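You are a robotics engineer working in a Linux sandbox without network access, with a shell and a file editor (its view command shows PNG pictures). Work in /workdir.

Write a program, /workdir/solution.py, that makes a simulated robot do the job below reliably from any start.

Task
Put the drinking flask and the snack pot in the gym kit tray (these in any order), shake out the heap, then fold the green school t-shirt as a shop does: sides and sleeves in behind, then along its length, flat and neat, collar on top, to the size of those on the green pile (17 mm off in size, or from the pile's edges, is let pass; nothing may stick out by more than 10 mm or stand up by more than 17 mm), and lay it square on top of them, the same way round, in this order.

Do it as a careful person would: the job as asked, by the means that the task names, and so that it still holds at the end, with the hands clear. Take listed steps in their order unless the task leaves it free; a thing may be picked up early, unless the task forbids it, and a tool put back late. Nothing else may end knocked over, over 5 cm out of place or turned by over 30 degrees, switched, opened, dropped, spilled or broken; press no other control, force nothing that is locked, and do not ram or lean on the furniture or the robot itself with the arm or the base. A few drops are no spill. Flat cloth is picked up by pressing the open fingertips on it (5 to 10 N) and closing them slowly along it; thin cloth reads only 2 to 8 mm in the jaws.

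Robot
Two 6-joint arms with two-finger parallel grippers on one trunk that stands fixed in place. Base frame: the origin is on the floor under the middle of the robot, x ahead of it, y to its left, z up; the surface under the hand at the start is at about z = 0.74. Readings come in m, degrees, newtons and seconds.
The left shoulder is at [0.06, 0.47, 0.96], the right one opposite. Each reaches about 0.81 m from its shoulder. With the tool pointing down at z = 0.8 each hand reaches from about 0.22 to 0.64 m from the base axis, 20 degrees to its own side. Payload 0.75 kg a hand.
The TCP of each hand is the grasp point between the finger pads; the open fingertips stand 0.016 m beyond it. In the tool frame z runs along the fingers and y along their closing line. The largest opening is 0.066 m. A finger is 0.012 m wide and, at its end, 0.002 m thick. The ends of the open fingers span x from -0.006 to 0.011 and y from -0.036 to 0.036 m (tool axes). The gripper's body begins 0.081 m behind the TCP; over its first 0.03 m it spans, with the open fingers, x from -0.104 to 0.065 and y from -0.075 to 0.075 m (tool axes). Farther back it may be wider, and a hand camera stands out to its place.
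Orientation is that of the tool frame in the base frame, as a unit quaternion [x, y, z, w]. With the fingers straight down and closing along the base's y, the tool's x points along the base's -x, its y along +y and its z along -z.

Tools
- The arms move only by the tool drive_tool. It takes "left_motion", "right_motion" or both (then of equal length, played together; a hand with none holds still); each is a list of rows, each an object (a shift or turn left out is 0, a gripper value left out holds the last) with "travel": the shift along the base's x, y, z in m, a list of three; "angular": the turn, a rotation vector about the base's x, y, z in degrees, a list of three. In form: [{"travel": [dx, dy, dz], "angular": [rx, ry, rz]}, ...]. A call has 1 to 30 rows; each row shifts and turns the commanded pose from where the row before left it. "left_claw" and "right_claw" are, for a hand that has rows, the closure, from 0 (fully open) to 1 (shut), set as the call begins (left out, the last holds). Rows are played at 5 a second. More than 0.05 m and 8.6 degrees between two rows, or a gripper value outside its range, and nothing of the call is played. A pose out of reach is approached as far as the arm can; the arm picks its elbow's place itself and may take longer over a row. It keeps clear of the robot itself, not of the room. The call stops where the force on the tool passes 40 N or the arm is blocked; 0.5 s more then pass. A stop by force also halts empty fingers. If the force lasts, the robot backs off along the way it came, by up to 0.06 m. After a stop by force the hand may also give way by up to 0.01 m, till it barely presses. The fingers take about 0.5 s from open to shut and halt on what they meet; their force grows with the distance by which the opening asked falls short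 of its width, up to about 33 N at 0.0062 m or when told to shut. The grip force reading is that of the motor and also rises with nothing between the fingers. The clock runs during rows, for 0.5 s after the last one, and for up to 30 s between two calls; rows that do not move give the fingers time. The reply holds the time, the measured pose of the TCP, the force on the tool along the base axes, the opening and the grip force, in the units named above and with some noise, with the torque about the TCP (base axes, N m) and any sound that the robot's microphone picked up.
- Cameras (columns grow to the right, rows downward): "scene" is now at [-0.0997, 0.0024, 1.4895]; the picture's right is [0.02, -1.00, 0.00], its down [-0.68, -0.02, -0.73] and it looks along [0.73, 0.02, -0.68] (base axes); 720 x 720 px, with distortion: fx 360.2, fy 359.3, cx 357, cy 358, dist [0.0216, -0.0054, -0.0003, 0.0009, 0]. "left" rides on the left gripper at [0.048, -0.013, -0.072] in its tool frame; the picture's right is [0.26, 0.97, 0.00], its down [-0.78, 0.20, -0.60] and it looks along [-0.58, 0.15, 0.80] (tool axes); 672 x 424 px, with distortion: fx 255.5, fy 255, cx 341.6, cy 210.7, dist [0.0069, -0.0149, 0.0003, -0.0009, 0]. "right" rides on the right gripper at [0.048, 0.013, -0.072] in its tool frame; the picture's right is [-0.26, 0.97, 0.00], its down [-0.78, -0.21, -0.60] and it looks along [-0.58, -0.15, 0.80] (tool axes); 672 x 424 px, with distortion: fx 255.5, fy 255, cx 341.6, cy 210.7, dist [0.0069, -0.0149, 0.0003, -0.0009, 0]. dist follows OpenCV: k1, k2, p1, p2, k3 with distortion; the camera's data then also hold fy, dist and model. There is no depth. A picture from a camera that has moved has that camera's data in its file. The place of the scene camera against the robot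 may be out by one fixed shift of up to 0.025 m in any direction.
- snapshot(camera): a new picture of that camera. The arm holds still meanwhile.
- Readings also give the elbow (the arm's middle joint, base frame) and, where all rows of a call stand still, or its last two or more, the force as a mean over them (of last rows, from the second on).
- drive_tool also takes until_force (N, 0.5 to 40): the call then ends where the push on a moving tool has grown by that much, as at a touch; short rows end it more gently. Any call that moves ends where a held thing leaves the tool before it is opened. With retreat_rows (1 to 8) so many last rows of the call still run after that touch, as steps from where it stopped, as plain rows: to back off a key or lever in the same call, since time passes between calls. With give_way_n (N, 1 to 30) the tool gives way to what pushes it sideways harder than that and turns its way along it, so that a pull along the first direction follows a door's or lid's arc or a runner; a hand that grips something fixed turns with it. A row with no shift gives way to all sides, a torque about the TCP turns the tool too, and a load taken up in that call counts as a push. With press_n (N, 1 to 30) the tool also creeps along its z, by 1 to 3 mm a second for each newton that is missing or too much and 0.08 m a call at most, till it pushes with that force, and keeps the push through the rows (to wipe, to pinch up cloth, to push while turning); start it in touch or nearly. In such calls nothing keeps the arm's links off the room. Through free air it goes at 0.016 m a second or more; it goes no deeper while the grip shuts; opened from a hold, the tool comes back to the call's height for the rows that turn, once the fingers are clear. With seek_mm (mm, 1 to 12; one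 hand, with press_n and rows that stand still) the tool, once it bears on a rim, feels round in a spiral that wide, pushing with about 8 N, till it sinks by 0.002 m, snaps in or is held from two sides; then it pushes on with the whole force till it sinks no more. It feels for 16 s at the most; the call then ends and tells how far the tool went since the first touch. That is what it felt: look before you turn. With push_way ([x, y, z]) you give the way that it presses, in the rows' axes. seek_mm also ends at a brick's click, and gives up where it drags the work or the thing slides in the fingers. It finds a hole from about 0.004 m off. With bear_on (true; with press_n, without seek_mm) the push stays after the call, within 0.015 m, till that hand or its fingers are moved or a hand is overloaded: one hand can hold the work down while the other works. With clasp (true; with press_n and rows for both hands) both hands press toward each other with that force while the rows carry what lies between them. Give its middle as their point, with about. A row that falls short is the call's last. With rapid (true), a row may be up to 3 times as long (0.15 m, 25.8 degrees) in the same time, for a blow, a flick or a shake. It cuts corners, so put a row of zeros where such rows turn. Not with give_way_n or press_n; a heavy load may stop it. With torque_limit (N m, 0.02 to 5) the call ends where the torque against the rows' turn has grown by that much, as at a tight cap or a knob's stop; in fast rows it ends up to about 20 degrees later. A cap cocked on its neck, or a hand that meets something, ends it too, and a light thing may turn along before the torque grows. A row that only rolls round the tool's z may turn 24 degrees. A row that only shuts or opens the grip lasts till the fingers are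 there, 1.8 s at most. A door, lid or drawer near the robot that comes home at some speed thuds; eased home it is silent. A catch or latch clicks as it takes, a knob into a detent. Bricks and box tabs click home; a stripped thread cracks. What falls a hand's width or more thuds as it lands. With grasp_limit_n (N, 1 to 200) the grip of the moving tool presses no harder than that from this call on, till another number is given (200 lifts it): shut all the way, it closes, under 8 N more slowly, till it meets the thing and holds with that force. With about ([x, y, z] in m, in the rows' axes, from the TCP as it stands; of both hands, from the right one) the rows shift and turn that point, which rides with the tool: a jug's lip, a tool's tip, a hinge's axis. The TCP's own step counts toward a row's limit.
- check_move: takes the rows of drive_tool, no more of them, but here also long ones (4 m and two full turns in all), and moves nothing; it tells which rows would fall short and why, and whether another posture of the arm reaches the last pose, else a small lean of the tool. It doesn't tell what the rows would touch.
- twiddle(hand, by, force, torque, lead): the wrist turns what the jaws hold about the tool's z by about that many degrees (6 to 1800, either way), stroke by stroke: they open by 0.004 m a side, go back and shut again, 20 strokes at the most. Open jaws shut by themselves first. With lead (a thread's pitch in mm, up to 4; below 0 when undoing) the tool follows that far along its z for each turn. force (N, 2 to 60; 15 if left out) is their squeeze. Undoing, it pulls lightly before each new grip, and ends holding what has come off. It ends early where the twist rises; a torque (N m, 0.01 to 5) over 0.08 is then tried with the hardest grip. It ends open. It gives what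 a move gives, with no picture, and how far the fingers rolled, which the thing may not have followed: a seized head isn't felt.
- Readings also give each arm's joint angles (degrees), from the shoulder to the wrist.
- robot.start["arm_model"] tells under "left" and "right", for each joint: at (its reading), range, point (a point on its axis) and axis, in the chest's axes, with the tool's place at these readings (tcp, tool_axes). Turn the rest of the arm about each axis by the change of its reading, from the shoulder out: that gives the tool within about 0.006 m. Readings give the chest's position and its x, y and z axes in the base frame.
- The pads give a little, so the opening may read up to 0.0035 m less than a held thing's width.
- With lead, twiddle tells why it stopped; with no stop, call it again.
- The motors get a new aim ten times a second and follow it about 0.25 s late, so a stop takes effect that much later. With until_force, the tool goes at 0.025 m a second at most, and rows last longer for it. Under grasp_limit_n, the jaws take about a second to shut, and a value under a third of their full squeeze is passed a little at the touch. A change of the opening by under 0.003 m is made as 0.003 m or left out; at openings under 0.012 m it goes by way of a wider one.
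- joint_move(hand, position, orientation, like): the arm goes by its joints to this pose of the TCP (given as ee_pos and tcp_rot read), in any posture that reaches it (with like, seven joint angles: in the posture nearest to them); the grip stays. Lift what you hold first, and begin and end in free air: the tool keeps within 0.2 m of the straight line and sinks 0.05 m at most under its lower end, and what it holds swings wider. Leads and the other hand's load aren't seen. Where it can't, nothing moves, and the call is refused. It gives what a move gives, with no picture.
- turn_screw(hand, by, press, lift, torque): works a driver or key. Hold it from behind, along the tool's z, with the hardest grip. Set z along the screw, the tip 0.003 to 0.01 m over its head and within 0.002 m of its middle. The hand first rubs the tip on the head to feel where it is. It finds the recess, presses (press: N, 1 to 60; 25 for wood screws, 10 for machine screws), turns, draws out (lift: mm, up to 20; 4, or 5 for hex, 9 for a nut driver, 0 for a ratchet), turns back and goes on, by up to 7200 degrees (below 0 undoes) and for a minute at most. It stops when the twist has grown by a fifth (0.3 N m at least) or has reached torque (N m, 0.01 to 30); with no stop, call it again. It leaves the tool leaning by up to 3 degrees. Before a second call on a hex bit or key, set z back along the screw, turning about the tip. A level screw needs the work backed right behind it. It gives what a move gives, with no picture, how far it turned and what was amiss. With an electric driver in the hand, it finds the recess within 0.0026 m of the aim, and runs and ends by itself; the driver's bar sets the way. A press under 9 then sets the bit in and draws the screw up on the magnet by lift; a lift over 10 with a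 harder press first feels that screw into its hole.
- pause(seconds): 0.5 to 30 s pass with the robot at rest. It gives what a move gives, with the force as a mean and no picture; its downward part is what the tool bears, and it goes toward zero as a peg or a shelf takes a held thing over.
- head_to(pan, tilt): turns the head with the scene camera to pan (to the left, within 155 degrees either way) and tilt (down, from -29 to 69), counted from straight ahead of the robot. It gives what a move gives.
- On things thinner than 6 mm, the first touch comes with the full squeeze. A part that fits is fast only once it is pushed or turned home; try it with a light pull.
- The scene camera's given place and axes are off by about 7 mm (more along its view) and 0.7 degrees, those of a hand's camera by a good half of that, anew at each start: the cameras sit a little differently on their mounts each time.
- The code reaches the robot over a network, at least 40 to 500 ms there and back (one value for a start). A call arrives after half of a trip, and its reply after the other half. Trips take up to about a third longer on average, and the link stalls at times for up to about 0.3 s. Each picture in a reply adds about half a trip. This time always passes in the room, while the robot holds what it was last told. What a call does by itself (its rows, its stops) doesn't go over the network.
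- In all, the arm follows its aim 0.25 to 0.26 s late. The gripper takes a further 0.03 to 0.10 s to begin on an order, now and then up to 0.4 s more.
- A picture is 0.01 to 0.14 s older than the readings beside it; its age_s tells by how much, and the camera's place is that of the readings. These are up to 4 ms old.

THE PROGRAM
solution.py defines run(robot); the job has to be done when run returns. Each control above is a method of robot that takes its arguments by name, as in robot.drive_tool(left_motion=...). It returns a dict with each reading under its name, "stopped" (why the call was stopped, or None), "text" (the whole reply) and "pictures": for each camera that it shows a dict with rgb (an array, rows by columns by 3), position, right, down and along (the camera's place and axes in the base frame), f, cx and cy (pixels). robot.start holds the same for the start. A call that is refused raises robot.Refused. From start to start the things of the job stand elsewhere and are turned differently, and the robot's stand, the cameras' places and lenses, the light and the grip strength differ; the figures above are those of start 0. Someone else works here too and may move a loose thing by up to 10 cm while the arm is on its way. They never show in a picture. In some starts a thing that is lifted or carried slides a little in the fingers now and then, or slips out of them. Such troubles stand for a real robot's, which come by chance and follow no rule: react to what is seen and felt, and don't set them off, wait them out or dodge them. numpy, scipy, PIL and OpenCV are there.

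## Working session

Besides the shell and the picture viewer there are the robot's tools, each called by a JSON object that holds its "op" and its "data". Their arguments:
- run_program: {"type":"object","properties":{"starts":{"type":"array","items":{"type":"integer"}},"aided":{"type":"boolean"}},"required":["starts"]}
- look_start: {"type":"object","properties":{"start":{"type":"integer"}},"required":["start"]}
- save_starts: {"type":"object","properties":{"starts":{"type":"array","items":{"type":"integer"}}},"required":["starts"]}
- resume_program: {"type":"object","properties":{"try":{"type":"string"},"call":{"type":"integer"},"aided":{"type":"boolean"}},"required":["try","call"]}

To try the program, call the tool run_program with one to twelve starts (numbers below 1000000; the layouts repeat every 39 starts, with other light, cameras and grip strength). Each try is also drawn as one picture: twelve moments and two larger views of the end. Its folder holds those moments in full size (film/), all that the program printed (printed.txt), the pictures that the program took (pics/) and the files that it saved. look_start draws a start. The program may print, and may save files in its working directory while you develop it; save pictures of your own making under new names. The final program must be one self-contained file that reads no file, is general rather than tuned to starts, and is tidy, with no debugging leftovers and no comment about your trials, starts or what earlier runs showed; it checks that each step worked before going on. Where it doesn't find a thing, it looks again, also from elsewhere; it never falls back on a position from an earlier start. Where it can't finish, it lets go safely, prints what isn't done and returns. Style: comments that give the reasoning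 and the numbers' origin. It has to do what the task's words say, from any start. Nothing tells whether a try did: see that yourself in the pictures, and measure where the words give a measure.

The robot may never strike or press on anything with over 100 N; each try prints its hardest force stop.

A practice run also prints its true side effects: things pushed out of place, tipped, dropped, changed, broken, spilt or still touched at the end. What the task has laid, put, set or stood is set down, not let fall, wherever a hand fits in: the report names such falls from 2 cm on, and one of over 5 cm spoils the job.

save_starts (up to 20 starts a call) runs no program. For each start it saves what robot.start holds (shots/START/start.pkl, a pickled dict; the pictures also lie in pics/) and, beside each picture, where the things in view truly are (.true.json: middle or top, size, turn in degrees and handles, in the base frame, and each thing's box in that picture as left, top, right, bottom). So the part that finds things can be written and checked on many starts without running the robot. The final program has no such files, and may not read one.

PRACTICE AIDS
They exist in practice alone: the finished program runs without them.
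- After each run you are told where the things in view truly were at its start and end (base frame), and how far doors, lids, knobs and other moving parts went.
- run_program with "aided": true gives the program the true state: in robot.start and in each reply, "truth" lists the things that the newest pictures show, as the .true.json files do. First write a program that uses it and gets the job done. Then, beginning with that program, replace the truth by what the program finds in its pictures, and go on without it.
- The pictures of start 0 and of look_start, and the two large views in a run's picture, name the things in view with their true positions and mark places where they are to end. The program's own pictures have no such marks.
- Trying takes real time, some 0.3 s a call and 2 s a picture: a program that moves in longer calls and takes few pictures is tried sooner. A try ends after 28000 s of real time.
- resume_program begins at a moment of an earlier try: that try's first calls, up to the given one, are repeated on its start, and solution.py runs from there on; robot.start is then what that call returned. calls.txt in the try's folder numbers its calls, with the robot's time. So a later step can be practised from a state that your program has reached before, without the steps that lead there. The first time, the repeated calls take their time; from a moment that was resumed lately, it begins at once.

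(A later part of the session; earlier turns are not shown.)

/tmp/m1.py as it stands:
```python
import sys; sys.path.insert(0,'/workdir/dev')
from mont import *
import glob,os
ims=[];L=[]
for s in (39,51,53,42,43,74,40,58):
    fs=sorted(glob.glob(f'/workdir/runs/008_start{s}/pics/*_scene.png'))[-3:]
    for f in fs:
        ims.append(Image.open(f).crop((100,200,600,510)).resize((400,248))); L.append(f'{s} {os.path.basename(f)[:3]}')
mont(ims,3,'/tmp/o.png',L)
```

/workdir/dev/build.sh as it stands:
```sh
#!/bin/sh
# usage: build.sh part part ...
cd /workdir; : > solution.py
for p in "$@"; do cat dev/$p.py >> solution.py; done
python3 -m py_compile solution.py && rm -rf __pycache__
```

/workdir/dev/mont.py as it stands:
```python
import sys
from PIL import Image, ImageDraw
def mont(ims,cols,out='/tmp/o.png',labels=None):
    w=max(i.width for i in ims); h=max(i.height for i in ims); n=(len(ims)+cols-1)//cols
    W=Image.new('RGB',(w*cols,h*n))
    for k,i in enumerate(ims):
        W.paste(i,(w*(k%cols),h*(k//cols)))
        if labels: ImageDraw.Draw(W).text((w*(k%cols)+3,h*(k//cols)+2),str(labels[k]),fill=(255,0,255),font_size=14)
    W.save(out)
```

```bash
cd /workdir/dev; ls -la; wc -l *.py; cat b.sh; cat m1.py; cat debug.py
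```

```text
total 160
drwxr-xr-x 3 agent agent  4096 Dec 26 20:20 .
drwxr-xr-x 7 agent agent  4096 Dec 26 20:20 ..
-rwxr-xr-x 1 agent agent   100 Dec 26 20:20 b.sh
-rw-r--r-- 1 agent agent  5835 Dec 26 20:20 bench.py
-rwxr-xr-x 1 agent agent   180 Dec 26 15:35 build.sh
-rw-r--r-- 1 agent agent  1321 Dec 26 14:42 cam.py
-rw-r--r-- 1 agent agent  5283 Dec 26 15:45 camera.py
-rw-r--r-- 1 agent agent  8598 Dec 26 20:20 cloth.py
-rw-r--r-- 1 agent agent  3639 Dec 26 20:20 debug.py
-rw-r--r-- 1 agent agent  1320 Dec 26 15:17 fake.py
-rw-r--r-- 1 agent agent 13523 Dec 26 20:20 fold.py
-rw-r--r-- 1 agent agent  5561 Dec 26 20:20 handle.py
-rwxr-xr-x 1 agent agent   243 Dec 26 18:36 lg.sh
-rw-r--r-- 1 agent agent  7485 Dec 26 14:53 lib0.py
-rw-r--r-- 1 agent agent   182 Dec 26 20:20 m1.py
-rw-r--r-- 1 agent agent   426 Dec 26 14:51 mont.py
-rw-r--r-- 1 agent agent  8336 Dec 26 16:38 motion.py
-rw-r--r-- 1 agent agent  1505 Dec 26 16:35 off.py
drwxr-xr-x 2 agent agent  4096 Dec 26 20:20 old
-rw-r--r-- 1 agent agent   688 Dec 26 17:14 sheet.py
-rw-r--r-- 1 agent agent  5942 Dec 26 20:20 stow.py
-rw-r--r-- 1 agent agent  1580 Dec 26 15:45 t_cal.py
-rw-r--r-- 1 agent agent  1979 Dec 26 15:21 t_col.py
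-rw-r--r-- 1 agent agent  1713 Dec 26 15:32 t_th.py
-rw-r--r-- 1 agent agent  5899 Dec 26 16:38 things.py
-rw-r--r-- 1 agent agent  5251 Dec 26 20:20 unfold.py
  109 bench.py
   23 cam.py
   97 camera.py
  161 cloth.py
   66 debug.py
   24 fake.py
  244 fold.py
  114 handle.py
  141 lib0.py
    6 m1.py
    9 mont.py
  198 motion.py
   27 off.py
   11 sheet.py
  113 stow.py
   25 t_cal.py
   29 t_col.py
   22 t_th.py
  106 things.py
  104 unfold.py
 1629 total
#!/bin/sh
/workdir/dev/build.sh motion camera things bench stow cloth handle unfold fold debug "$@"

@guarded
def run(robot):
    b=Bench(robot); b.calibrate()
    pickle.dump((b.fix,b.offset,b.balance,b.hand_balance),open('cal.pkl','wb'))
    stow(b); fold_shirt(b); print('done')

# ---- development only
import os, time, pickle, sys
START=int(os.getcwd().split('start')[-1].split('_')[0]) if 'start' in os.path.basename(os.getcwd()) else 0
_T0=time.time(); _LOG=open('log.txt','a') if 'runs' in os.getcwd() else sys.stdout
TRUTH=[None]; PICS=[]
def log(*a):
    print(*a,file=_LOG,flush=True)
def truth(name='green school t-shirt'):
    t=[x for x in (TRUTH[0] or []) if x['name']==name]
    return t[0] if t else None
_move=Arms.move; _pic=Arms.picture; _NCALL=[0]
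def _caller():
    f=sys._getframe(2)
    while f.f_code.co_name in('go','carry','follow'): f=f.f_back
    return f
def _lmove(s,paths,*a,**k):
    stop=_move(s,paths,*a,**k); r=s.reply
    o='[%4.0f|%5.1f] %s'%(time.time()-_T0,r['clock'],(_caller()).f_code.co_name[:12].ljust(12))
    for h in paths:
        z=s.turn(h).apply(UP)
        o+=' %s %s e=%s l=%.0f F=%s w=%.1f'%(h[0].upper(),np.round(s.tip(h),3),np.round((s.tip(h)-s.aim[h][0])*1000).astype(int),np.degrees(np.arccos(min(-z[2],1))),np.round(r[h+'_contact_force']).astype(int),r[h+'_width']*1000)
    ex=[l for l in r['text'].split('\n') if not l.startswith(('left_','right_','clock','chest','head','left joints allow','right joints allow','stops so far'))]
    log(o,*ex); _state(s)
    return stop
def _lpic(s,camera):
    r=s.robot.snapshot(camera=camera); TRUTH[0]=r.get('truth') or TRUTH[0]; t=truth()
    f=sorted(x for x in os.listdir('pics') if x.endswith(camera+'.png'))
    f=f[-1] if f else '?'
    log('  pic',f,*((t['own_corners'],t.get('neck'),'open',t['lies_open'],'top',t['top_z']) if t and camera=='scene' else ()))
    PICS.append(dict(file=f,reply={k:v for k,v in s.reply.items() if k not in('pictures','truth')},truth=TRUTH[0],aim={h:(s.aim[h][0],s.aim[h][1].as_quat()) for h in HANDS},wish={h:s.wish[h].as_quat() for h in HANDS}))
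    pickle.dump(PICS,open('pics.pkl','wb')); _state(s)
    return r['pictures'][camera]
Arms.move=_lmove; Arms.picture=_lpic

_locate=locate
def locate(view,balance,name,near,within):
    p,q=_locate(view,balance,name,near,within)
    N={'pot':'snack pot','flask':'drinking flask','tray':'gym kit tray','pile':'folded green t-shirt'}
    t=truth(N.get(name))
    log('  locate',name,np.round(p,3),'q=%.2f'%q,*(('err',np.round((p[:2]-t['centre'][:2])*1000)) if t else ()))
    return p,q
def guarded(f):
    def run(robot):
        try: f(robot)
        except Exception as e:
            import traceback; log(traceback.format_exc()); print('ERR',repr(e)[:100])
    return run
def resumed(robot,run_dir):
    """dev: a Bench in the state of an earlier run at this moment"""
    d='/workdir/runs/'+run_dir; now=robot.start['clock']; log('resume at',now,sorted(robot.start)[:4])
    b=Bench(robot)
    b.fix,b.offset,b.balance,b.hand_balance=pickle.load(open(d+'/cal.pkl','rb'))[:4]
    pickle.dump((b.fix,b.offset,b.balance,b.hand_balance),open('cal.pkl','wb'))
    if os.path.exists(d+'/pile.pkl'): b.pile=pickle.load(open(d+'/pile.pkl','rb')); pickle.dump(b.pile,open('pile.pkl','wb'))
    if os.path.exists(d+'/states.pkl'): S=pickle.load(open(d+'/states.pkl','rb'))
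    else: S=[dict(p,clock=p['reply']['clock']) for p in pickle.load(open(d+'/pics.pkl','rb'))]
    p=[p for p in S if p['clock']<=now+0.05][-1]
    for h in HANDS:
        b.aim[h]=(p['aim'][h][0],Rotation.from_quat(p['aim'][h][1])); b.wish[h]=Rotation.from_quat(p['wish'][h]) if 'wish' in p else b.aim[h][1]
    STATES.append(p)
    return b
STATES=[]
def _state(s):
    STATES.append(dict(clock=s.reply['clock'],aim={h:(s.aim[h][0],s.aim[h][1].as_quat()) for h in HANDS},wish={h:s.wish[h].as_quat() for h in HANDS}))
    pickle.dump(STATES,open('states.pkl','wb'))
```

```bash
cd /workdir/dev; cat motion.py camera.py
```

```text
import math

import cv2
import numpy as np
from scipy import ndimage, optimize
from scipy.spatial.transform import Rotation

# ----------------------------------------------------------------------------------------------
# The arms
# ----------------------------------------------------------------------------------------------
HANDS = ("left", "right")
SIDE = {"left": 1.0, "right": -1.0}
SHOULDER = {hand: np.array([0.06, 0.47 * SIDE[hand], 0.96]) for hand in HANDS}
UPPER_ARM, FOREARM, WRIST_TO_TCP = 0.3059, 0.300, 0.200     # link lengths from arm_model
TCP_TO_TIP = 0.016
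TABLE = 0.74
UP = np.array([0.0, 0.0, 1.0])
FINGERS_DOWN = Rotation.from_quat([0, 1, 0, 0])


class Trouble(Exception):
    """A step went wrong in a way that its caller has to deal with."""


def unit(v):
    return np.asarray(v, float) / max(np.linalg.norm(v), 1e-9)


def way(degrees):
    return np.array([math.cos(math.radians(degrees)), math.sin(math.radians(degrees))])


def bearing(v):
    return math.degrees(math.atan2(v[1], v[0]))


def wrap(degrees, period=360.0):
    return (degrees + period / 2) % period - period / 2


def at(xy, height):
    """The point so high above the table."""
    return np.array([xy[0], xy[1], TABLE + height])


def leaning(lean, towards):
    """The turn that swings hanging fingers by `lean` degrees towards that bearing."""
    return Rotation.from_rotvec([*(way(towards - 90) * lean), 0], degrees=True)


def tool(yaw=0.0, lean=0.0, towards=None):
    """Fingers down, closing across the bearing `yaw`, then leant (by default towards `yaw`)."""
    return (leaning(lean, yaw if towards is None else towards)
            * Rotation.from_euler("z", yaw, degrees=True) * FINGERS_DOWN)


def yaw_of(turn):
    return bearing(turn.apply((0, 1, 0))) - 90


def outwards(hand, point):
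    return bearing(np.asarray(point)[:2] - SHOULDER[hand][:2])


def reachable(hand, tip, turn):
    """Inverse kinematics, keeping off the joints' ends and the two singular postures."""
    axes = turn.as_matrix()
    wrist = tip - axes[:, 2] * (WRIST_TO_TCP + TCP_TO_TIP) - SHOULDER[hand]
    span = np.linalg.norm(wrist)
    # Close to full stretch (0.606 m) the joints' friction reads as tens of newtons at the tool.
    if not 0.2 < span < 0.588:
        return False
    rise = math.atan2(math.hypot(wrist[0], wrist[1]), wrist[2])
    upper = rise - math.acos((UPPER_ARM ** 2 + span ** 2 - FOREARM ** 2) / (2 * UPPER_ARM * span))
    fore = rise + math.acos((FOREARM ** 2 + span ** 2 - UPPER_ARM ** 2) / (2 * FOREARM * span))
    forearm = Rotation.from_euler("ZY", [math.atan2(wrist[1], wrist[0]), fore])
    local = forearm.inv() * turn
    if local.apply(UP)[2] > math.cos(math.radians(14)):
        return False
    roll, pitch, spin = local.as_euler("ZYZ", degrees=True)
    # The upper arm stands 11.3 degrees ahead of the shoulder's reading, which ends at 70.
    return math.degrees(upper) - 11.3 < 68 and pitch < 122 and abs(roll) < 130 and abs(spin) < 168


def within_reach(hand, tip, turn):
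    """`turn`, leant from or to the shoulder by as little as lets the arm get there; else None."""
    towards = outwards(hand, tip)
    for lean in sorted(range(-40, 111, 5), key=abs):
        if reachable(hand, tip, leaning(lean, towards) * turn):
            short = lean - 5 * np.sign(lean)
            while abs(lean - short) > 0.3:
                middle = (short + lean) / 2
                if reachable(hand, tip, leaning(middle, towards) * turn):
                    lean = middle
                else:
                    short = middle
            return leaning(lean, towards) * turn
    return None


def blend(first, second, share):
    return Rotation.from_rotvec((second * first.inv()).as_rotvec() * share) * first


class Arms:
    """Moves the fingertips through way points. A way point is (tip, turn); None keeps either."""

    def __init__(self, robot):
        self.robot = robot
        self.reply = robot.start if "left_ee_pos" in robot.start else robot.pause(seconds=0.5)
        self.aim, self.wish = {}, {}
        self.offset = {hand: np.zeros(3) for hand in HANDS}     # from the readings to the truth
        for hand in HANDS:
            self.take_over(hand)

    def take_over(self, hand):
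        """After a stop the robot's commanded pose is the measured one."""
        self.aim[hand] = (self.tip(hand), self.turn(hand))
        self.wish[hand] = self.turn(hand)

    def turn(self, hand):
        return Rotation.from_quat(self.reply[hand + "_tcp_rot"])

    def tip(self, hand):
        return self.reply[hand + "_ee_pos"] + self.offset[hand] + self.turn(hand).apply(UP) * TCP_TO_TIP

    def opening(self, hand):
        return self.reply[hand + "_width"]

    def plan(self, paths, speed, rows, rapid):
        """The poses of all rows, five a second; the hands pass their way points together."""
        factor = 3 if rapid else 1
        longest, widest = min(speed * 0.2, 0.046 * factor), 8.4 * factor
        poses = {hand: [self.aim[hand]] for hand in paths}
        wish = {hand: self.wish[hand] for hand in paths}
        for leg in range(max(map(len, paths.values()))):
            ends = {}
            for hand, path in paths.items():
                tip, turn = path[leg] if leg < len(path) else (None, None)
                ends[hand] = (poses[hand][-1][0] if tip is None else np.asarray(tip, float),
                              wish[hand] if turn is None else turn)
            count = max(rows[leg] if leg < len(rows) else 1, *(
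                math.ceil(np.linalg.norm(ends[hand][0] - poses[hand][-1][0]) / longest - 1e-6)
                for hand in paths))
            while True:
                steps = {hand: self.leg(hand, poses[hand][-1][0], wish[hand], *ends[hand], count)
                         for hand in paths}
                sharpest = max(math.degrees((b[1] * a[1].inv()).magnitude()) for hand in paths
                               for a, b in zip([poses[hand][-1]] + steps[hand], steps[hand]))
                if sharpest <= widest:
                    break
                count = math.ceil(count * min(sharpest / widest, 30) + 0.01)
                if count > 120:
                    raise Trouble("no smooth way for the wrist")
            for hand in paths:
                poses[hand] += steps[hand]
                wish[hand] = ends[hand][1]
        return poses, wish

    def leg(self, hand, tip, turn, end_tip, end_turn, count):
        steps = []
        for share in np.arange(1, count + 1) / count:
            point = tip + (end_tip - tip) * share
            pose = within_reach(hand, point, blend(turn, end_turn, share))
            if pose is None:
                raise Trouble(f"the {hand} hand cannot reach {np.round(point, 3)}")
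            steps.append((point, pose))
        return steps

    def move(self, paths, speed=0.23, rows=(), claw=None, **options):
        """Plays the paths ({hand: way points}); `rows` are the least rows for each leg.
        Returns why the robot stopped short, or None."""
        poses, wish = self.plan(paths, speed, rows, options.get("rapid", False))
        motions = {}
        for hand in paths:
            tcp = [tip - turn.apply(UP) * TCP_TO_TIP for tip, turn in poses[hand]]
            turns = [turn for _, turn in poses[hand]]
            motions[hand] = [
                {"travel": (tcp[i + 1] - tcp[i]).tolist(),
                 "angular": (turns[i + 1] * turns[i].inv()).as_rotvec(degrees=True).tolist()}
                for i in range(len(tcp) - 1)]
            closure = claw.get(hand) if isinstance(claw, dict) else claw
            if closure is not None:
                options[hand + "_claw"] = closure
        for first in range(0, len(motions[hand]), 30):
            self.reply = self.robot.drive_tool(
                **{hand + "_motion": motions[hand][first:first + 30] for hand in paths}, **options)
            stop = self.reply["stopped"] or ("out of reach" if "out of reach" in self.reply["text"] else None)
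            if stop:
                for hand in paths:
                    self.take_over(hand)
                return stop
        for hand in paths:
            self.aim[hand], self.wish[hand] = poses[hand][-1], wish[hand]
        return None

    def picture(self, camera):
        return self.robot.snapshot(camera=camera)["pictures"][camera]


# ----------------------------------------------------------------------------------------------
# The cameras
# ----------------------------------------------------------------------------------------------
class View:
    """A picture with its camera. `fix` corrects the camera's place (m) and its aim (rad)."""

    def __init__(self, picture, fix=(0.0,) * 6):
        self.picture = picture
        self.rgb = picture["rgb"]
        self.place = np.array(picture["position"], float) + fix[:3]
        given = Rotation.from_matrix(np.array([picture[key] for key in ("right", "down", "along")]).T)
        self.axes = (Rotation.from_rotvec(fix[3:]) * given).as_matrix()
        self.focal = np.array([picture["f"], picture.get("fy", picture["f"])])
        self.centre = np.array([picture["cx"], picture["cy"]])
        self.dist = np.array(picture.get("dist", np.zeros(5)), float)

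    def pixel(self, points):
        local = (np.asarray(points, float) - self.place) @ self.axes
        depth = np.maximum(local[..., 2], 1e-3)
        x, y = local[..., 0] / depth, local[..., 1] / depth
        k1, k2, p1, p2, k3 = self.dist
        square = np.minimum(x * x + y * y, 3.0)     # the lens model holds inside the picture only
        radial = 1 + square * (k1 + square * (k2 + square * k3))
        return np.stack([x * radial + 2 * p1 * x * y + p2 * (square + 2 * x * x),
                         y * radial + 2 * p2 * x * y + p1 * (square + 2 * y * y)], -1) * self.focal + self.centre

    def ray(self, pixels):
        flat = ((np.asarray(pixels, float) - self.centre) / self.focal).reshape(-1, 1, 2)
        flat = cv2.undistortPoints(flat, np.eye(3), self.dist).reshape(-1, 2)
        return (np.c_[flat, np.ones(len(flat))] @ self.axes.T).reshape(*np.shape(pixels)[:-1], 3)

    def on_plane(self, pixels, height):
        """x and y of what these pixels show, if it is so high above the table."""
        rays = self.ray(pixels)
        return self.place[:2] + rays[..., :2] * (TABLE + height - self.place[2]) / rays[..., 2:]

    def sample(self, image, points):
        pixels = self.pixel(points).astype(np.float32)
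        return cv2.remap(image, pixels[..., 0], pixels[..., 1], cv2.INTER_LINEAR)


def finger_fit(view, tip, turn, opening, side, shifts):
    """How well one open finger, a dark wedge against the table, fits at each shift in the picture."""
    def darkness(along, beyond):
        along, beyond = np.broadcast_arrays(np.atleast_1d(along), beyond)
        points = tip + turn.apply(np.c_[np.full(along.size, FINGER_EDGE), side * (opening / 2 + beyond), along])
        spots = view.pixel(points)[None] + shifts[:, None]
        return ndimage.map_coordinates(dark, [spots[..., 1], spots[..., 0]], order=1).mean(1)

    grey = cv2.cvtColor(view.rgb, cv2.COLOR_RGB2GRAY).astype(np.float32)
    column, row = np.round(view.pixel(tip)).astype(int)
    bright = np.percentile(grey[max(row - 30, 0):row + 30, max(column - 40, 0):column + 40], 70)
    dark = np.clip((0.85 - grey / bright) / 0.65, 0, 1)
    back = np.linspace(0.002, 0.022, 6)
    beside = darkness(-back[:4], -0.006) + darkness(-back[:3], 0.010 + 0.6 * back[:3])
    return darkness(-back, 0.001 + 0.2 * back) - beside / 3 - darkness(0.005, np.array([-0.002, 0.001, 0.004])) / 2


FINGER_EDGE = 0.006     # tool x of the finger's edge that faces the head: half its width


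def square(reach, step):
    steps = np.arange(-reach, reach + step / 2, step)
    return np.stack(np.meshgrid(steps, steps), -1).reshape(-1, 2)


def see_fingertips(shots):
    """For each shot (hand, view, tip, turn, opening) that shows both fingers: the hand, the point
    between their ends and its pixel. All are off by about the same shift, that of the camera."""
    shifts = square(30, 1.0)                        # 25 mm, 7 mm and 0.7 degrees, with room to spare
    fits = [ndimage.maximum_filter(finger_fit(*shot[1:], side, shifts).reshape(61, 61), 5)
            for shot in shots for side in (1, -1)]
    shifts = shifts[np.argmax(ndimage.gaussian_filter(sum(fits), 1))] + square(5, 0.25)
    found = []
    for hand, view, tip, turn, opening in shots:
        fits = np.array([finger_fit(view, tip, turn, opening, side, shifts) for side in (1, -1)])
        if fits.max(1).min() > 0.35:
            point = tip + turn.apply((FINGER_EDGE, 0, 0))
            found.append((hand, point, view.pixel(point) + shifts[fits.argmax(1)].mean(0)))
    return found


def fit_camera(picture, sightings):
    """The correction of the head camera, and of each arm's readings, that puts the fingertips where
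    they were seen. Also gives by how many pixels each sighting is missed."""
    hands, points, pixels = (np.array(part) for part in zip(*sightings))
    likely = np.array([0.016] * 3 + [math.radians(0.7)] * 3 + [0.004] * 4)

    def misses(fix):
        offsets = np.where((hands == "left")[:, None], [*fix[6:8], 0], [*fix[8:], 0])
        return View(picture, fix[:6]).pixel(points + offsets) - pixels

    fix = optimize.least_squares(lambda fix: np.r_[misses(fix).ravel(), fix / likely * 0.7], np.zeros(10),
                                 x_scale=likely, loss="soft_l1", f_scale=1.5).x
    return fix[:6], {"left": np.r_[fix[6:8], 0], "right": np.r_[fix[8:], 0]}, np.linalg.norm(misses(fix), axis=1)
```

```bash
cd /workdir/dev; cat bench.py stow.py
```

```text
# ----------------------------------------------------------------------------------------------
# The robot at its table
# ----------------------------------------------------------------------------------------------
PARK = {"left": at((0.33, 0.40), 0.22), "right": at((0.33, -0.42), 0.22)}   # hides nothing from the head
BOARD_SIDE = ((0.52, -0.28), 0.28)      # where the right hand can work: middle and radius
FOUND = 0.35                            # least outline fit; things in full view reach 0.5 to 0.9


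def closure(opening):
    return 1 - min(opening / 0.066, 1)


class Bench(Arms):
    """The arms together with the head camera, which is calibrated on their own fingertips."""

    def __init__(self, robot):
        super().__init__(robot)
        self.fix, self.balance, self.hand_balance = np.zeros(6), np.ones(3), np.ones(3)
        self.pile = None

    def look(self):
        return View(self.picture("scene"), self.fix)

    def lag(self, hand):
        """How far the soft arm rests from its command."""
        return self.tip(hand) - self.aim[hand][0]

    def go(self, paths, **options):
        """A move that has to arrive."""
        stop = self.move(paths, **options)
        if stop:
            raise Trouble(f"a move was stopped: {stop}")

    def spot(self, hand):
        return self.tip(hand)[:2]

    def span(self):
        return np.linalg.norm(self.spot("left") - self.spot("right"))

    def press(self, hands, force, rows, **options):
        """Feels down for what is below. The command creeps on under the tips, by 1 mm for 1.2 N."""
        stop = self.move({hand: [(None, None)] for hand in hands}, rows=[rows],
                         press_n=force, push_way=[0, 0, -1], **options)
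        for hand in hands:
            self.aim[hand] = (np.r_[self.aim[hand][0][:2], self.tip(hand)[2] - force / 1200], self.aim[hand][1])
        return stop

    def grip(self, hands, opening, rows=4):
        """The rows move by a hair: in still ones the robot waits up to 5 s on fingers that creep."""
        return self.move({hand: [(self.aim[hand][0] + UP * 0.0004, None)] for hand in hands},
                         rows=[rows], claw=closure(opening))

    def park(self, hands=HANDS):
        """Straight up off whatever is below, then aside."""
        self.go({hand: [(at(self.aim[hand][0], max(self.aim[hand][0][2] - TABLE, 0.14)), None),
                        (PARK[hand], tool())] for hand in hands}, claw=0)

    def calibrate(self):
        """The head camera's data are out by up to 5 cm on the table. The fingertips, held just over
        its bare parts, near and far, tie the picture to the arms."""
        self.reply = self.robot.head_to(pan=0, tilt=45)
        stations = [{"left": (0.29, 0.37), "right": (0.28, -0.10)}, {"left": (0.56, 0.38), "right": (0.47, -0.12)}]
        facing = tool(0, -15)       # leant towards the head, the fingers are seen at full length
        shots = []
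        for aside in (0, 0.02, -0.02):
            for station in stations:
                self.go({hand: [(at(self.aim[hand][0], max(self.aim[hand][0][2] - TABLE, 0.15)), None),
                                (at(np.add(xy, (-abs(aside), aside)), 0.15), facing),
                                (at(np.add(xy, (-abs(aside), aside)), 0.02), None)]
                         for hand, xy in station.items()}, claw=0)
                picture = self.picture("scene")
                shots += [(hand, View(picture), self.tip(hand), self.turn(hand), self.opening(hand)) for hand in HANDS]
            sightings = see_fingertips(shots)
            if len(sightings) >= 4:
                fix, offset, misses = fit_camera(picture, sightings)
                if np.sum(misses < 2) >= 4:
                    self.fix, self.offset, self.balance = fix, offset, table_grey(View(picture, fix))
                    self.hand_balance = table_grey(View(self.picture("right")))
                    for hand in HANDS:
                        self.aim[hand] = (self.aim[hand][0] + offset[hand], self.aim[hand][1])
                    return
        raise Trouble("the head camera does not find the fingertips")

    def find(self, name, view=None, near=BOARD_SIDE, least=FOUND):
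        """The pose of a solid thing. If it isn't seen, the arms make way and it is looked for again."""
        for attempt in range(3):
            pose, fit = locate(view or self.look(), self.balance, name, *near)
            if fit > least:
                return pose
            self.go({hand: [(self.aim[hand][0] + UP * 0.06, None), (PARK[hand] + UP * 0.08 * attempt, None)]
                     for hand in HANDS})
            view, near = None, BOARD_SIDE
        raise Trouble(f"the {name} is not to be seen")

    def see_from_hand(self, hand, colour, around):
        """Where the open or holding hand's own camera sees the middle of this colour, near the point
        `around` and on its level; None if it doesn't. The gap between the fingers, found in the same
        picture, takes out the error of the camera's mount."""
        view, turn = View(self.picture(hand), np.r_[self.offset[hand], 0, 0, 0]), self.turn(hand)
        if self.opening(hand) > 0.06:
            across = np.linspace(-0.044, 0.044, 177)
            line = self.tip(hand) + turn.apply(np.c_[0 * across - FINGER_EDGE, across, 0 * across - 0.012])
            rise = ndimage.gaussian_filter1d(np.log(view.sample(view.rgb, line[None])[0].max(1) + 20.0), 2, order=1)
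            view.place -= turn.apply((0, (across[np.argmax(rise[:45])] + across[132 + np.argmin(rise[132:])]) / 2, 0))
        ground = np.asarray(around) + np.c_[square(0.06, 0.002), np.zeros(61 * 61)]
        weights = view.sample(likeness(view, self.hand_balance, *colour), ground[None])[0]
        return weights @ ground / weights.sum() if weights.sum() > 60 else None


# ----------------------------------------------------------------------------------------------
# The flask and the pot go in the tray
# ----------------------------------------------------------------------------------------------
# For each thing: its width in the jaws, the height of the grip, the height of its colour's top, how
# far it can slide down in the fingers and still be held, and its place in the tray (ahead, left). So staggered, the two leave room for the open fingers and
# neither hides the other from the head. The flask is held above its middle, where it hangs upright
# even if it turns between the pads.
STOWED = {"pot": (POT_WIDE, 0.024, POT_TALL, 0.022, (-0.024, -0.008)),
          "flask": (FLASK_WIDE, 0.071, FLASK_BLUE, 0.048, (0.036, 0.024))}
STOW_LEAN = 22          # lifts the far side of the gripper's body over the flask
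OVER_ALL = 0.15         # fingertips this high clear the flask and hide nothing below from the head
RISING_LAG = 0.017      # a rising arm comes to rest about this much below its command
GLIMPSED = 0.15         # least outline fit of a thing that is tipped or half hidden


def turned(offset, yaw):
    return offset[0] * way(yaw) + offset[1] * way(yaw + 90)


def in_tray(pose, tray):
    ahead, left = turned(pose[:2] - tray[:2], -tray[2])
    return abs(ahead) < TRAY_LONG / 2 and abs(left) < TRAY_WIDE / 2


def stow(bench, hand="right"):
    """Ends only when both are seen in the tray, with the hand away."""
    for attempt in range(8):
        bench.park()
        view = bench.look()
        tray = bench.find("tray", view)
        poses = {name: bench.find(name, view, least=GLIMPSED) for name in STOWED}
        left_out = [name for name in STOWED if not in_tray(poses[name], tray)]
        if not left_out:
            return
        for name in left_out:
            taken = take(bench, hand, name, poses[name])
            if taken:
                set_down(bench, hand, name, *taken)
            back = bench.tip(hand) - bench.turn(hand).apply(UP) * 0.08
            bench.go({hand: [(back, None), (at(back, OVER_ALL + RISING_LAG), None)]}, claw=None if taken else 0)
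            if not taken:
                break
    raise Trouble("the flask and the pot are not both in the tray")


def take(bench, hand, name, pose):
    """Grips the thing and returns its pose and the tray's, or None. Both are looked for once more
    from above the thing, as someone may have moved them."""
    width, grip_height, top, _, _ = STOWED[name]
    for attempt in range(4):
        yaw = outwards(hand, pose) if name == "flask" else pose[2]
        turn = within_reach(hand, at(pose, 0.06), tool(yaw, STOW_LEAN))
        if turn is None:
            raise Trouble(f"the {name} is out of reach")
        along, across = turn.apply(UP), turn.apply((0, 1, 0))
        tip = at(pose, BOARD + grip_height) + along * TCP_TO_TIP
        above = tip + along * (TABLE + OVER_ALL - tip[2]) / along[2]
        bench.go({hand: [(above, turn)]}, claw=0)
        view = bench.look()
        before, pose, tray = pose, bench.find(name, view, least=GLIMPSED), bench.find("tray", view)
        if (np.linalg.norm(pose[:2] - before[:2]) < 0.012 and np.allclose(bench.aim[hand][0], above)
                and (name == "flask" or abs(wrap(pose[2] - yaw, 180)) < 10)):
            break
    else:
        return None
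    tip[:2] += pose[:2] - before[:2]
    # The fingers pass the thing by 8 mm a side, so the hand's camera lines them up from just above it.
    close = tip + along * (TABLE + BOARD + top + 0.018 - tip[2]) / along[2]
    if bench.move({hand: [(close - bench.lag(hand) * (1, 1, 0), None)]}, speed=0.15):
        return None
    seen = bench.see_from_hand(hand, SHAPES[name][0], at(pose, BOARD + top - (0.02 if name == "flask" else 0)))
    if seen is None:
        return None
    tip += across * ((seen - tip) @ across)
    aside = across * ((tip - bench.tip(hand)) @ across)
    stop = bench.move({hand: [(bench.aim[hand][0] + aside, None), (tip - bench.lag(hand) * (1, 1, 0), None)]}, speed=0.08)
    off = bench.tip(hand) - tip
    if stop or off[2] > 0.012 or abs(off @ across) > 0.008:       # a finger has landed on it
        return None
    bench.grip([hand], 0, rows=6)
    return (pose, tray) if abs(bench.opening(hand) - width) < 0.007 else None


def set_down(bench, hand, name, pose, tray):
    """Carries the held thing over the wall, high enough even if it slides, and stands it in its place."""
    width, _, top, slide, place = STOWED[name]
    gripped, turn, lift = bench.tip(hand), bench.aim[hand][1], TRAY_TALL + slide + 0.005
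    if bench.move({hand: [(gripped + UP * (lift + RISING_LAG), None)]}, speed=0.12):
        return
    high = gripped[2] + lift - bench.lag(hand)[2]
    for attempt in range(3):
        if name == "pot":
            turn = Rotation.from_euler("z", tray[2] - yaw_of(turn), degrees=True) * turn
        spot = tray[:2] + turned(place, tray[2]) + gripped[:2] - pose[:2]
        if bench.move({hand: [(np.r_[bench.aim[hand][0][:2], high], None), (np.r_[spot, high], turn)]}, speed=0.12):
            return
        # The hand hides much of the tray now, so only a clear sight of it elsewhere counts.
        seen, fit = locate(bench.look(), bench.balance, "tray", tray, 0.13)
        if fit < FOUND or np.linalg.norm(seen[:2] - tray[:2]) < 0.012:
            break
        tray = seen
    # How low it hangs is not known, so it goes down by feel from where it could first touch.
    low = np.r_[spot, gripped[2] + TRAY_FLOOR + slide] - bench.lag(hand) * (1, 1, 0)
    if bench.move({hand: [(np.r_[low[:2], bench.aim[hand][0][2]], None), (low, None)]}, speed=0.08):
        return
    for attempt in range(5):
        before = bench.tip(hand)[2]
        bench.press([hand], 3, rows=8)
        if before - bench.tip(hand)[2] < 0.004 or bench.tip(hand)[2] < gripped[2] + TRAY_FLOOR + 0.002:
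            break
    bench.grip([hand], width + 0.013)
```

```bash
cd /workdir/dev; cat cloth.py handle.py
```

```text
# ----------------------------------------------------------------------------------------------
# Seeing the shirt
# ----------------------------------------------------------------------------------------------
CELL = 0.002
PLAN = np.stack(np.meshgrid(np.arange(0.19, 0.93, CELL), np.arange(-0.46, 0.52, CELL), indexing="ij"), -1)


def from_plan(cells):
    return PLAN[0, 0] + np.asarray(cells, float) * CELL


def to_plan(points):
    return (np.asarray(points, float) - PLAN[0, 0]) / CELL


def resampled(ring, step):
    """Evenly spaced points round a closed outline."""
    ring = np.vstack([ring, ring[:1]])
    run = np.r_[0, np.cumsum(np.linalg.norm(np.diff(ring, axis=0), axis=1))]
    return np.stack([np.interp(np.arange(0, run[-1], step), run, part) for part in ring.T], -1)


# The flat shirt, measured in the head's picture: (up from the hem, to the left of the middle line).
# Hem corner, armpit, the sleeve's two corners, shoulder and the neck's point.
HALF = np.array([(0, 0.154), (0.24, 0.158), (0.232, 0.198), (0.322, 0.255), (0.376, 0.147), (0.42, 0.051)])
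EDGE = resampled(np.vstack([HALF, (0.40, 0), HALF[::-1] * (1, -1)]), 0.004)
# The corners that it is handled by, each with a point 3 cm in along the corner's bisector.
CORNERS = {(name, side): np.array([tip, tip + 0.03 * way(inwards)]) * (1, side) for side in (1, -1)
           for name, tip, inwards in (("hem", HALF[0], -45), ("sleeve", HALF[3], -105))}


class Cloth:
    """The shirt as the head sees it, drawn from straight above as if it were `height` thick."""

    def __init__(self, view, balance, pile, height=0.005):
        ground = np.dstack([PLAN, np.full(PLAN.shape[:2], TABLE + height)])
        green = likeness(view, balance, *GREEN)
        if pile is not None:
            hull = cv2.convexHull(view.pixel(placed(box(PILE_LONG + 0.02, PILE_WIDE + 0.02, 0, PILE_TALL), pile))
                                  .astype(np.int32))
            cv2.fillConvexPoly(green, hull, 0)
        self.green = view.sample(green, ground)
        self.rgb = view.sample(view.rgb, ground)
        parts, count = ndimage.label(ndimage.binary_closing(self.green > 0.5, iterations=2))
        sizes = np.bincount(parts.ravel(), minlength=2)[1:]
        self.mask = ndimage.binary_fill_holes(parts == 1 + np.argmax(sizes))
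        self.area = self.mask.sum() * CELL ** 2
        if self.area < 0.008:
            raise Trouble("the shirt is not to be seen")
        self.points = PLAN[self.mask]
        self.outside = (ndimage.distance_transform_edt(~self.mask) - ndimage.distance_transform_edt(self.mask)) * CELL
        self.middle = self.points.mean(0)
        yellow = view.sample(likeness(view, balance, (40, 80), 0.3, 45), ground)
        self.sun = PLAN[(yellow > 0.5) & self.mask]
        outline = max(cv2.findContours(self.mask.astype(np.uint8), cv2.RETR_EXTERNAL, cv2.CHAIN_APPROX_NONE)[0], key=len)
        self.outline = resampled(ndimage.gaussian_filter1d(from_plan(outline[:, 0, ::-1]), 1.5, axis=0, mode="wrap"), CELL)

    def inwards(self, point, radius=0.04):
        """From a point of the outline into the cloth."""
        return unit(self.points[np.linalg.norm(self.points - point, axis=1) < radius].mean(0) - point)

    def corners(self, radius=0.04):
        """The outline's points where the cloth fills under 140 degrees of a circle round them."""
        disc = cv2.getStructuringElement(cv2.MORPH_ELLIPSE, (2 * round(radius / CELL) + 1,) * 2).astype(np.float32)
        filled = cv2.filter2D(self.mask.astype(np.float32), -1, disc / disc.sum())
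        angles = 360 * ndimage.map_coordinates(filled, to_plan(self.outline).T, order=1)
        sharpest = (angles == ndimage.minimum_filter1d(angles, 31, mode="wrap")) & (angles < 140)
        return self.outline[sharpest], angles[sharpest]

    def tips(self, point):
        """The outline's points that lie farther from `point` than their neighbours, farthest first."""
        far = np.linalg.norm(self.outline - point, axis=1)
        peaks = np.flatnonzero(far == ndimage.maximum_filter1d(far, 41, mode="wrap"))
        return self.outline[peaks[np.argsort(-far[peaks])]]

    def corner_near(self, tip, inner):
        """The outline's corner that is expected at `tip`, pointing away from `inner`; or None."""
        near = self.outline[np.linalg.norm(self.outline - tip, axis=1) < 0.035]
        return near[np.argmax(near @ (tip - inner))] if len(near) else None

    def pose_beyond(self, left, right):
        """Laid down from two grips, the shirt lies doubled along the line between them. The pair of
        points on its edge that best explains the far outline tells which part lies where. Returns
        the pose of the part that reaches farthest, and the mean misfit."""
        span, across = np.linalg.norm(left - right), unit(left - right)
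        bins = np.arange(0.07, span - 0.04, 0.01)

        def far_edge(points, start, line):
            edge = np.zeros(len(bins) + 1)
            np.maximum.at(edge, np.digitize((points - start) @ line, bins), np.abs(beside(points, start, line)))
            return edge[1:-1]

        def misfit(pair):
            line = unit(pair[0] - pair[1])
            gaps = far_edge(EDGE, pair.mean(0) - line * span / 2, line) - seen
            # The crease may have rolled by some 2 cm either way.
            return np.minimum(np.abs(gaps - np.clip(np.median(gaps), -0.02, 0.03)), 0.03).mean()

        seen = far_edge(self.points, right, across)
        grips = np.array([point + unit((0.22, 0) - point) * 0.018 for point in EDGE[::2]])
        pairs = [np.array([first, second]) for first in grips[grips[:, 1] >= 0] for second in grips
                 if -0.025 < np.linalg.norm(first - second) - min(span, 0.48) < 0.05]
        pair = min(pairs, key=misfit)
        error, depths = misfit(pair), beside(EDGE, pair[1], unit(pair[0] - pair[1]))
        if depths.max() < -depths.min():
            pair = pair * (1, -1)
        yaw = bearing(across) - bearing(pair[0] - pair[1])
        pose = np.r_[(left + right) / 2 - turned(pair.mean(0), yaw), yaw]
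        return self.fit(pose, EDGE[beside(on_shirt(pose, EDGE), right, across) > 0.06]), error

    def gaps(self, points):
        """How far these points lie outside the cloth."""
        return ndimage.map_coordinates(self.outside, to_plan(points).T, order=1, mode="nearest")

    def fit(self, pose, edge=EDGE):
        """The pose near this one that lays these points of the flat shirt's edge on the outline."""
        for scale in (0.02, 0.005):
            pose = pose + optimize.least_squares(lambda step: self.gaps(on_shirt(pose + step, edge)), np.zeros(3),
                                                 loss="cauchy", f_scale=scale, x_scale=(0.01, 0.01, 3)).x
        return pose

    def nearest(self, point):
        return self.outline[np.argmin(np.linalg.norm(self.outline - point, axis=1))]

    def sides(self, pose, stations):
        """How far the cloth reaches to the right and left of the pose's line, at each station along it."""
        along, aside = in_shirt(pose, self.points).T
        bands = [aside[np.abs(along - station) < 0.012] for station in stations]
        return np.array([(band.min(), band.max()) if len(band) else (0, 0) for band in bands]) + (-CELL / 2, CELL / 2)

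    def oblong(self, yaw):
        """The shirt with its sides folded in, its length running roughly along `yaw`: the pose of the
        middle of its first end, its length, and its widths from that end to the other."""
        pose = np.r_[self.middle, yaw]
        for _ in range(3):
            first, last = np.percentile(in_shirt(pose, self.points)[:, 0], (0.1, 99.9))
            stations = np.linspace(first + 0.04, last - 0.04, 7)
            sides = self.sides(pose, stations)
            slope, aside = np.polyfit(stations - first, sides.mean(1), 1)
            pose = np.r_[on_shirt(pose, (first, aside)), pose[2] + math.degrees(slope)]
        return pose, last - first, sides[:, 1] - sides[:, 0]


def beside(points, start, line):
    """How far the points lie to the right of this line."""
    return (points - start) @ (line[1], -line[0])


def on_shirt(pose, points):
    """Where points of the flat shirt lie; its pose is the middle of the hem and the collar's bearing."""
    return pose[:2] + np.asarray(points) @ np.array([way(pose[2]), way(pose[2] + 90)])


def in_shirt(pose, points):
    return (np.asarray(points)[..., :2] - pose[:2]) @ np.array([way(pose[2]), way(pose[2] + 90)]).T


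def see_shirt(bench, height=0.005):
    return Cloth(bench.look(), bench.balance, bench.pile, height)


# ----------------------------------------------------------------------------------------------
# Handling cloth
# ----------------------------------------------------------------------------------------------
NEAR_EDGE = 0.25        # nearer than this, an upright gripper would meet the robot's own platform
PINCH_REACH = 0.70      # from the shoulder; farther out the fingers lean too much for a firm pinch
HOLDS, FIRM = 0.0008, 0.002     # empty jaws read 0, a pinch of front and back together 2.4 mm or more
PINCH, INSET = 0.04, 0.016      # the opening for a pinch, and how far in from the edge its middle lies
ASIDE = {"left": (0.33, 0.36), "right": (0.33, -0.32)}      # from here the hands hide none of the shirt


def in_reach(hand, xy):
    return xy[0] > NEAR_EDGE and np.linalg.norm(xy - SHOULDER[hand][:2]) < PINCH_REACH


def pinch_turn(hand, xy, yaw):
    """The tool's turn for a pinch: both fingertips level, closing as nearly across `yaw` as the
    reach allows."""
    out = outwards(hand, xy)
    options = [(abs(wrap(out + aside - yaw, 180)) + 0.2 * abs(aside) + lean + 2 * max(lean - 30, 0), out + aside, lean)
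               for aside in range(-90, 91, 6) for lean in range(0, 51, 2)]
    for _, yaw, lean in sorted(options):
        if xy[0] > NEAR_EDGE + 0.002 * lean * way(yaw)[0]:
            turn = tool(yaw, lean)
            if all(reachable(hand, at(xy, height), turn) for height in (-0.01, 0.02)):
                return turn
    raise Trouble("the cloth is out of reach")


def pinch(bench, poses, opening, floor=0.0):
    """Presses the open fingertips on the cloth and shuts them. poses: {hand: (xy, turn)}.
    Returns the hands that hold cloth."""
    bench.go({hand: [(at(bench.aim[hand][0], max(bench.aim[hand][0][2] - TABLE, 0.07)), None),
                     (at(xy, floor + 0.09), turn), (at(xy, floor + 0.03), None)] for hand, (xy, turn) in poses.items()},
             claw=closure(opening))
    # The tips touch at a reading up to 7 mm off the table's height, so the last bit goes by feel.
    bench.move({hand: [(at(xy, floor + 0.008) - bench.lag(hand), None)] for hand, (xy, _) in poses.items()}, speed=0.06)
    bench.press(poses, 7, rows=5)
    for attempt in range(3):
        bench.grip(poses, 0, rows=6)
        if all(bench.opening(hand) < 0.02 for hand in poses):
            break
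    return [hand for hand in holding(bench, poses) if bench.opening(hand) > FIRM]


def take_hold(bench, grips):
    """Pinches the cloth's edge. grips: {hand: (point on the edge, way inwards, yaw)}. A hand that
    gets too little tries again, wider and farther in."""
    for attempt in range(3):
        spots = {hand: point + inwards * (INSET + 0.006 * attempt) for hand, (point, inwards, _) in grips.items()}
        got = pinch(bench, {hand: (spots[hand], pinch_turn(hand, spots[hand], grips[hand][2])) for hand in grips},
                    PINCH + 0.005 * attempt)
        grips = {hand: grip for hand, grip in grips.items() if hand not in got}
        if not grips:
            return
        log('MISSED', list(grips))  #dbg
        let_go(bench, grips)
    raise Trouble("the fingers get no hold of the cloth")


def tip_grip(cloth, point):
    inwards = cloth.inwards(point)
    return point, inwards, bearing(inwards)


def holding(bench, hands=HANDS):
    return [hand for hand in hands if HOLDS < bench.opening(hand) < 0.025]


def carry(bench, paths, **options):
    """A move at whose end all its hands must still hold the cloth."""
    bench.go(paths, **options)
    if len(holding(bench, paths)) < len(paths):
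        raise Trouble("the shirt has slipped from the fingers")


def let_go(bench, hands, opening=0.03):
    for attempt in range(4):            # a gripper may start late
        hands = [hand for hand in hands if bench.opening(hand) < opening - 0.004]
        if hands:
            bench.grip(hands, opening + 0.001 * attempt, rows=3)


def wipe_off(bench, direction, ends=None):
    """The fingers open a little and leave sideways, which lays down the cloth that stood between them."""
    let_go(bench, HANDS, 0.016)
    ends = ends or {hand: aloft(hand, ASIDE[hand], 0.15) for hand in HANDS}
    bench.go({hand: [(bench.aim[hand][0] + np.r_[direction * 0.025, rise], None) for rise in (0.02, 0.08)] + [ends[hand]]
              for hand in HANDS})


def aloft(hand, xy, height, yaw=None):
    """A way point whose tool leans outwards the more the higher and farther it is, which keeps the
    wrist bent by some 35 degrees and the elbow well short of straight."""
    lean = 115 * height + 120 * max(np.linalg.norm(xy - SHOULDER[hand][:2]) - 0.52, 0)
    return at(xy, height), tool(outwards(hand, xy) if yaw is None else yaw, lean, outwards(hand, xy))


def abreast(ys, stations, yaws=None):
    """Paths through the stations (x, height) that keep each hand at its y."""
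    return {hand: [aloft(hand, (x, ys[hand]), height, yaws and yaws[hand]) for x, height in stations] for hand in HANDS}


def hang(bench, paths, shakes):
    """Lifts the shirt along these paths and shakes it out."""
    carry(bench, {hand: [(bench.aim[hand][0] + UP * 0.09, None)] + path for hand, path in paths.items()})
    carry(bench, {hand: [(bench.aim[hand][0] - UP * 0.1, None), (None, None),
                         (bench.aim[hand][0], None), (None, None)] * shakes for hand in paths}, speed=0.7, rapid=True)


def spread(bench, paths):
    """Swings the hanging shirt out, so that its lower end lands first, and draws it flat."""
    carry(bench, paths, speed=0.7, rows=[2, 2, 2, 3, 4], rapid=True)
```

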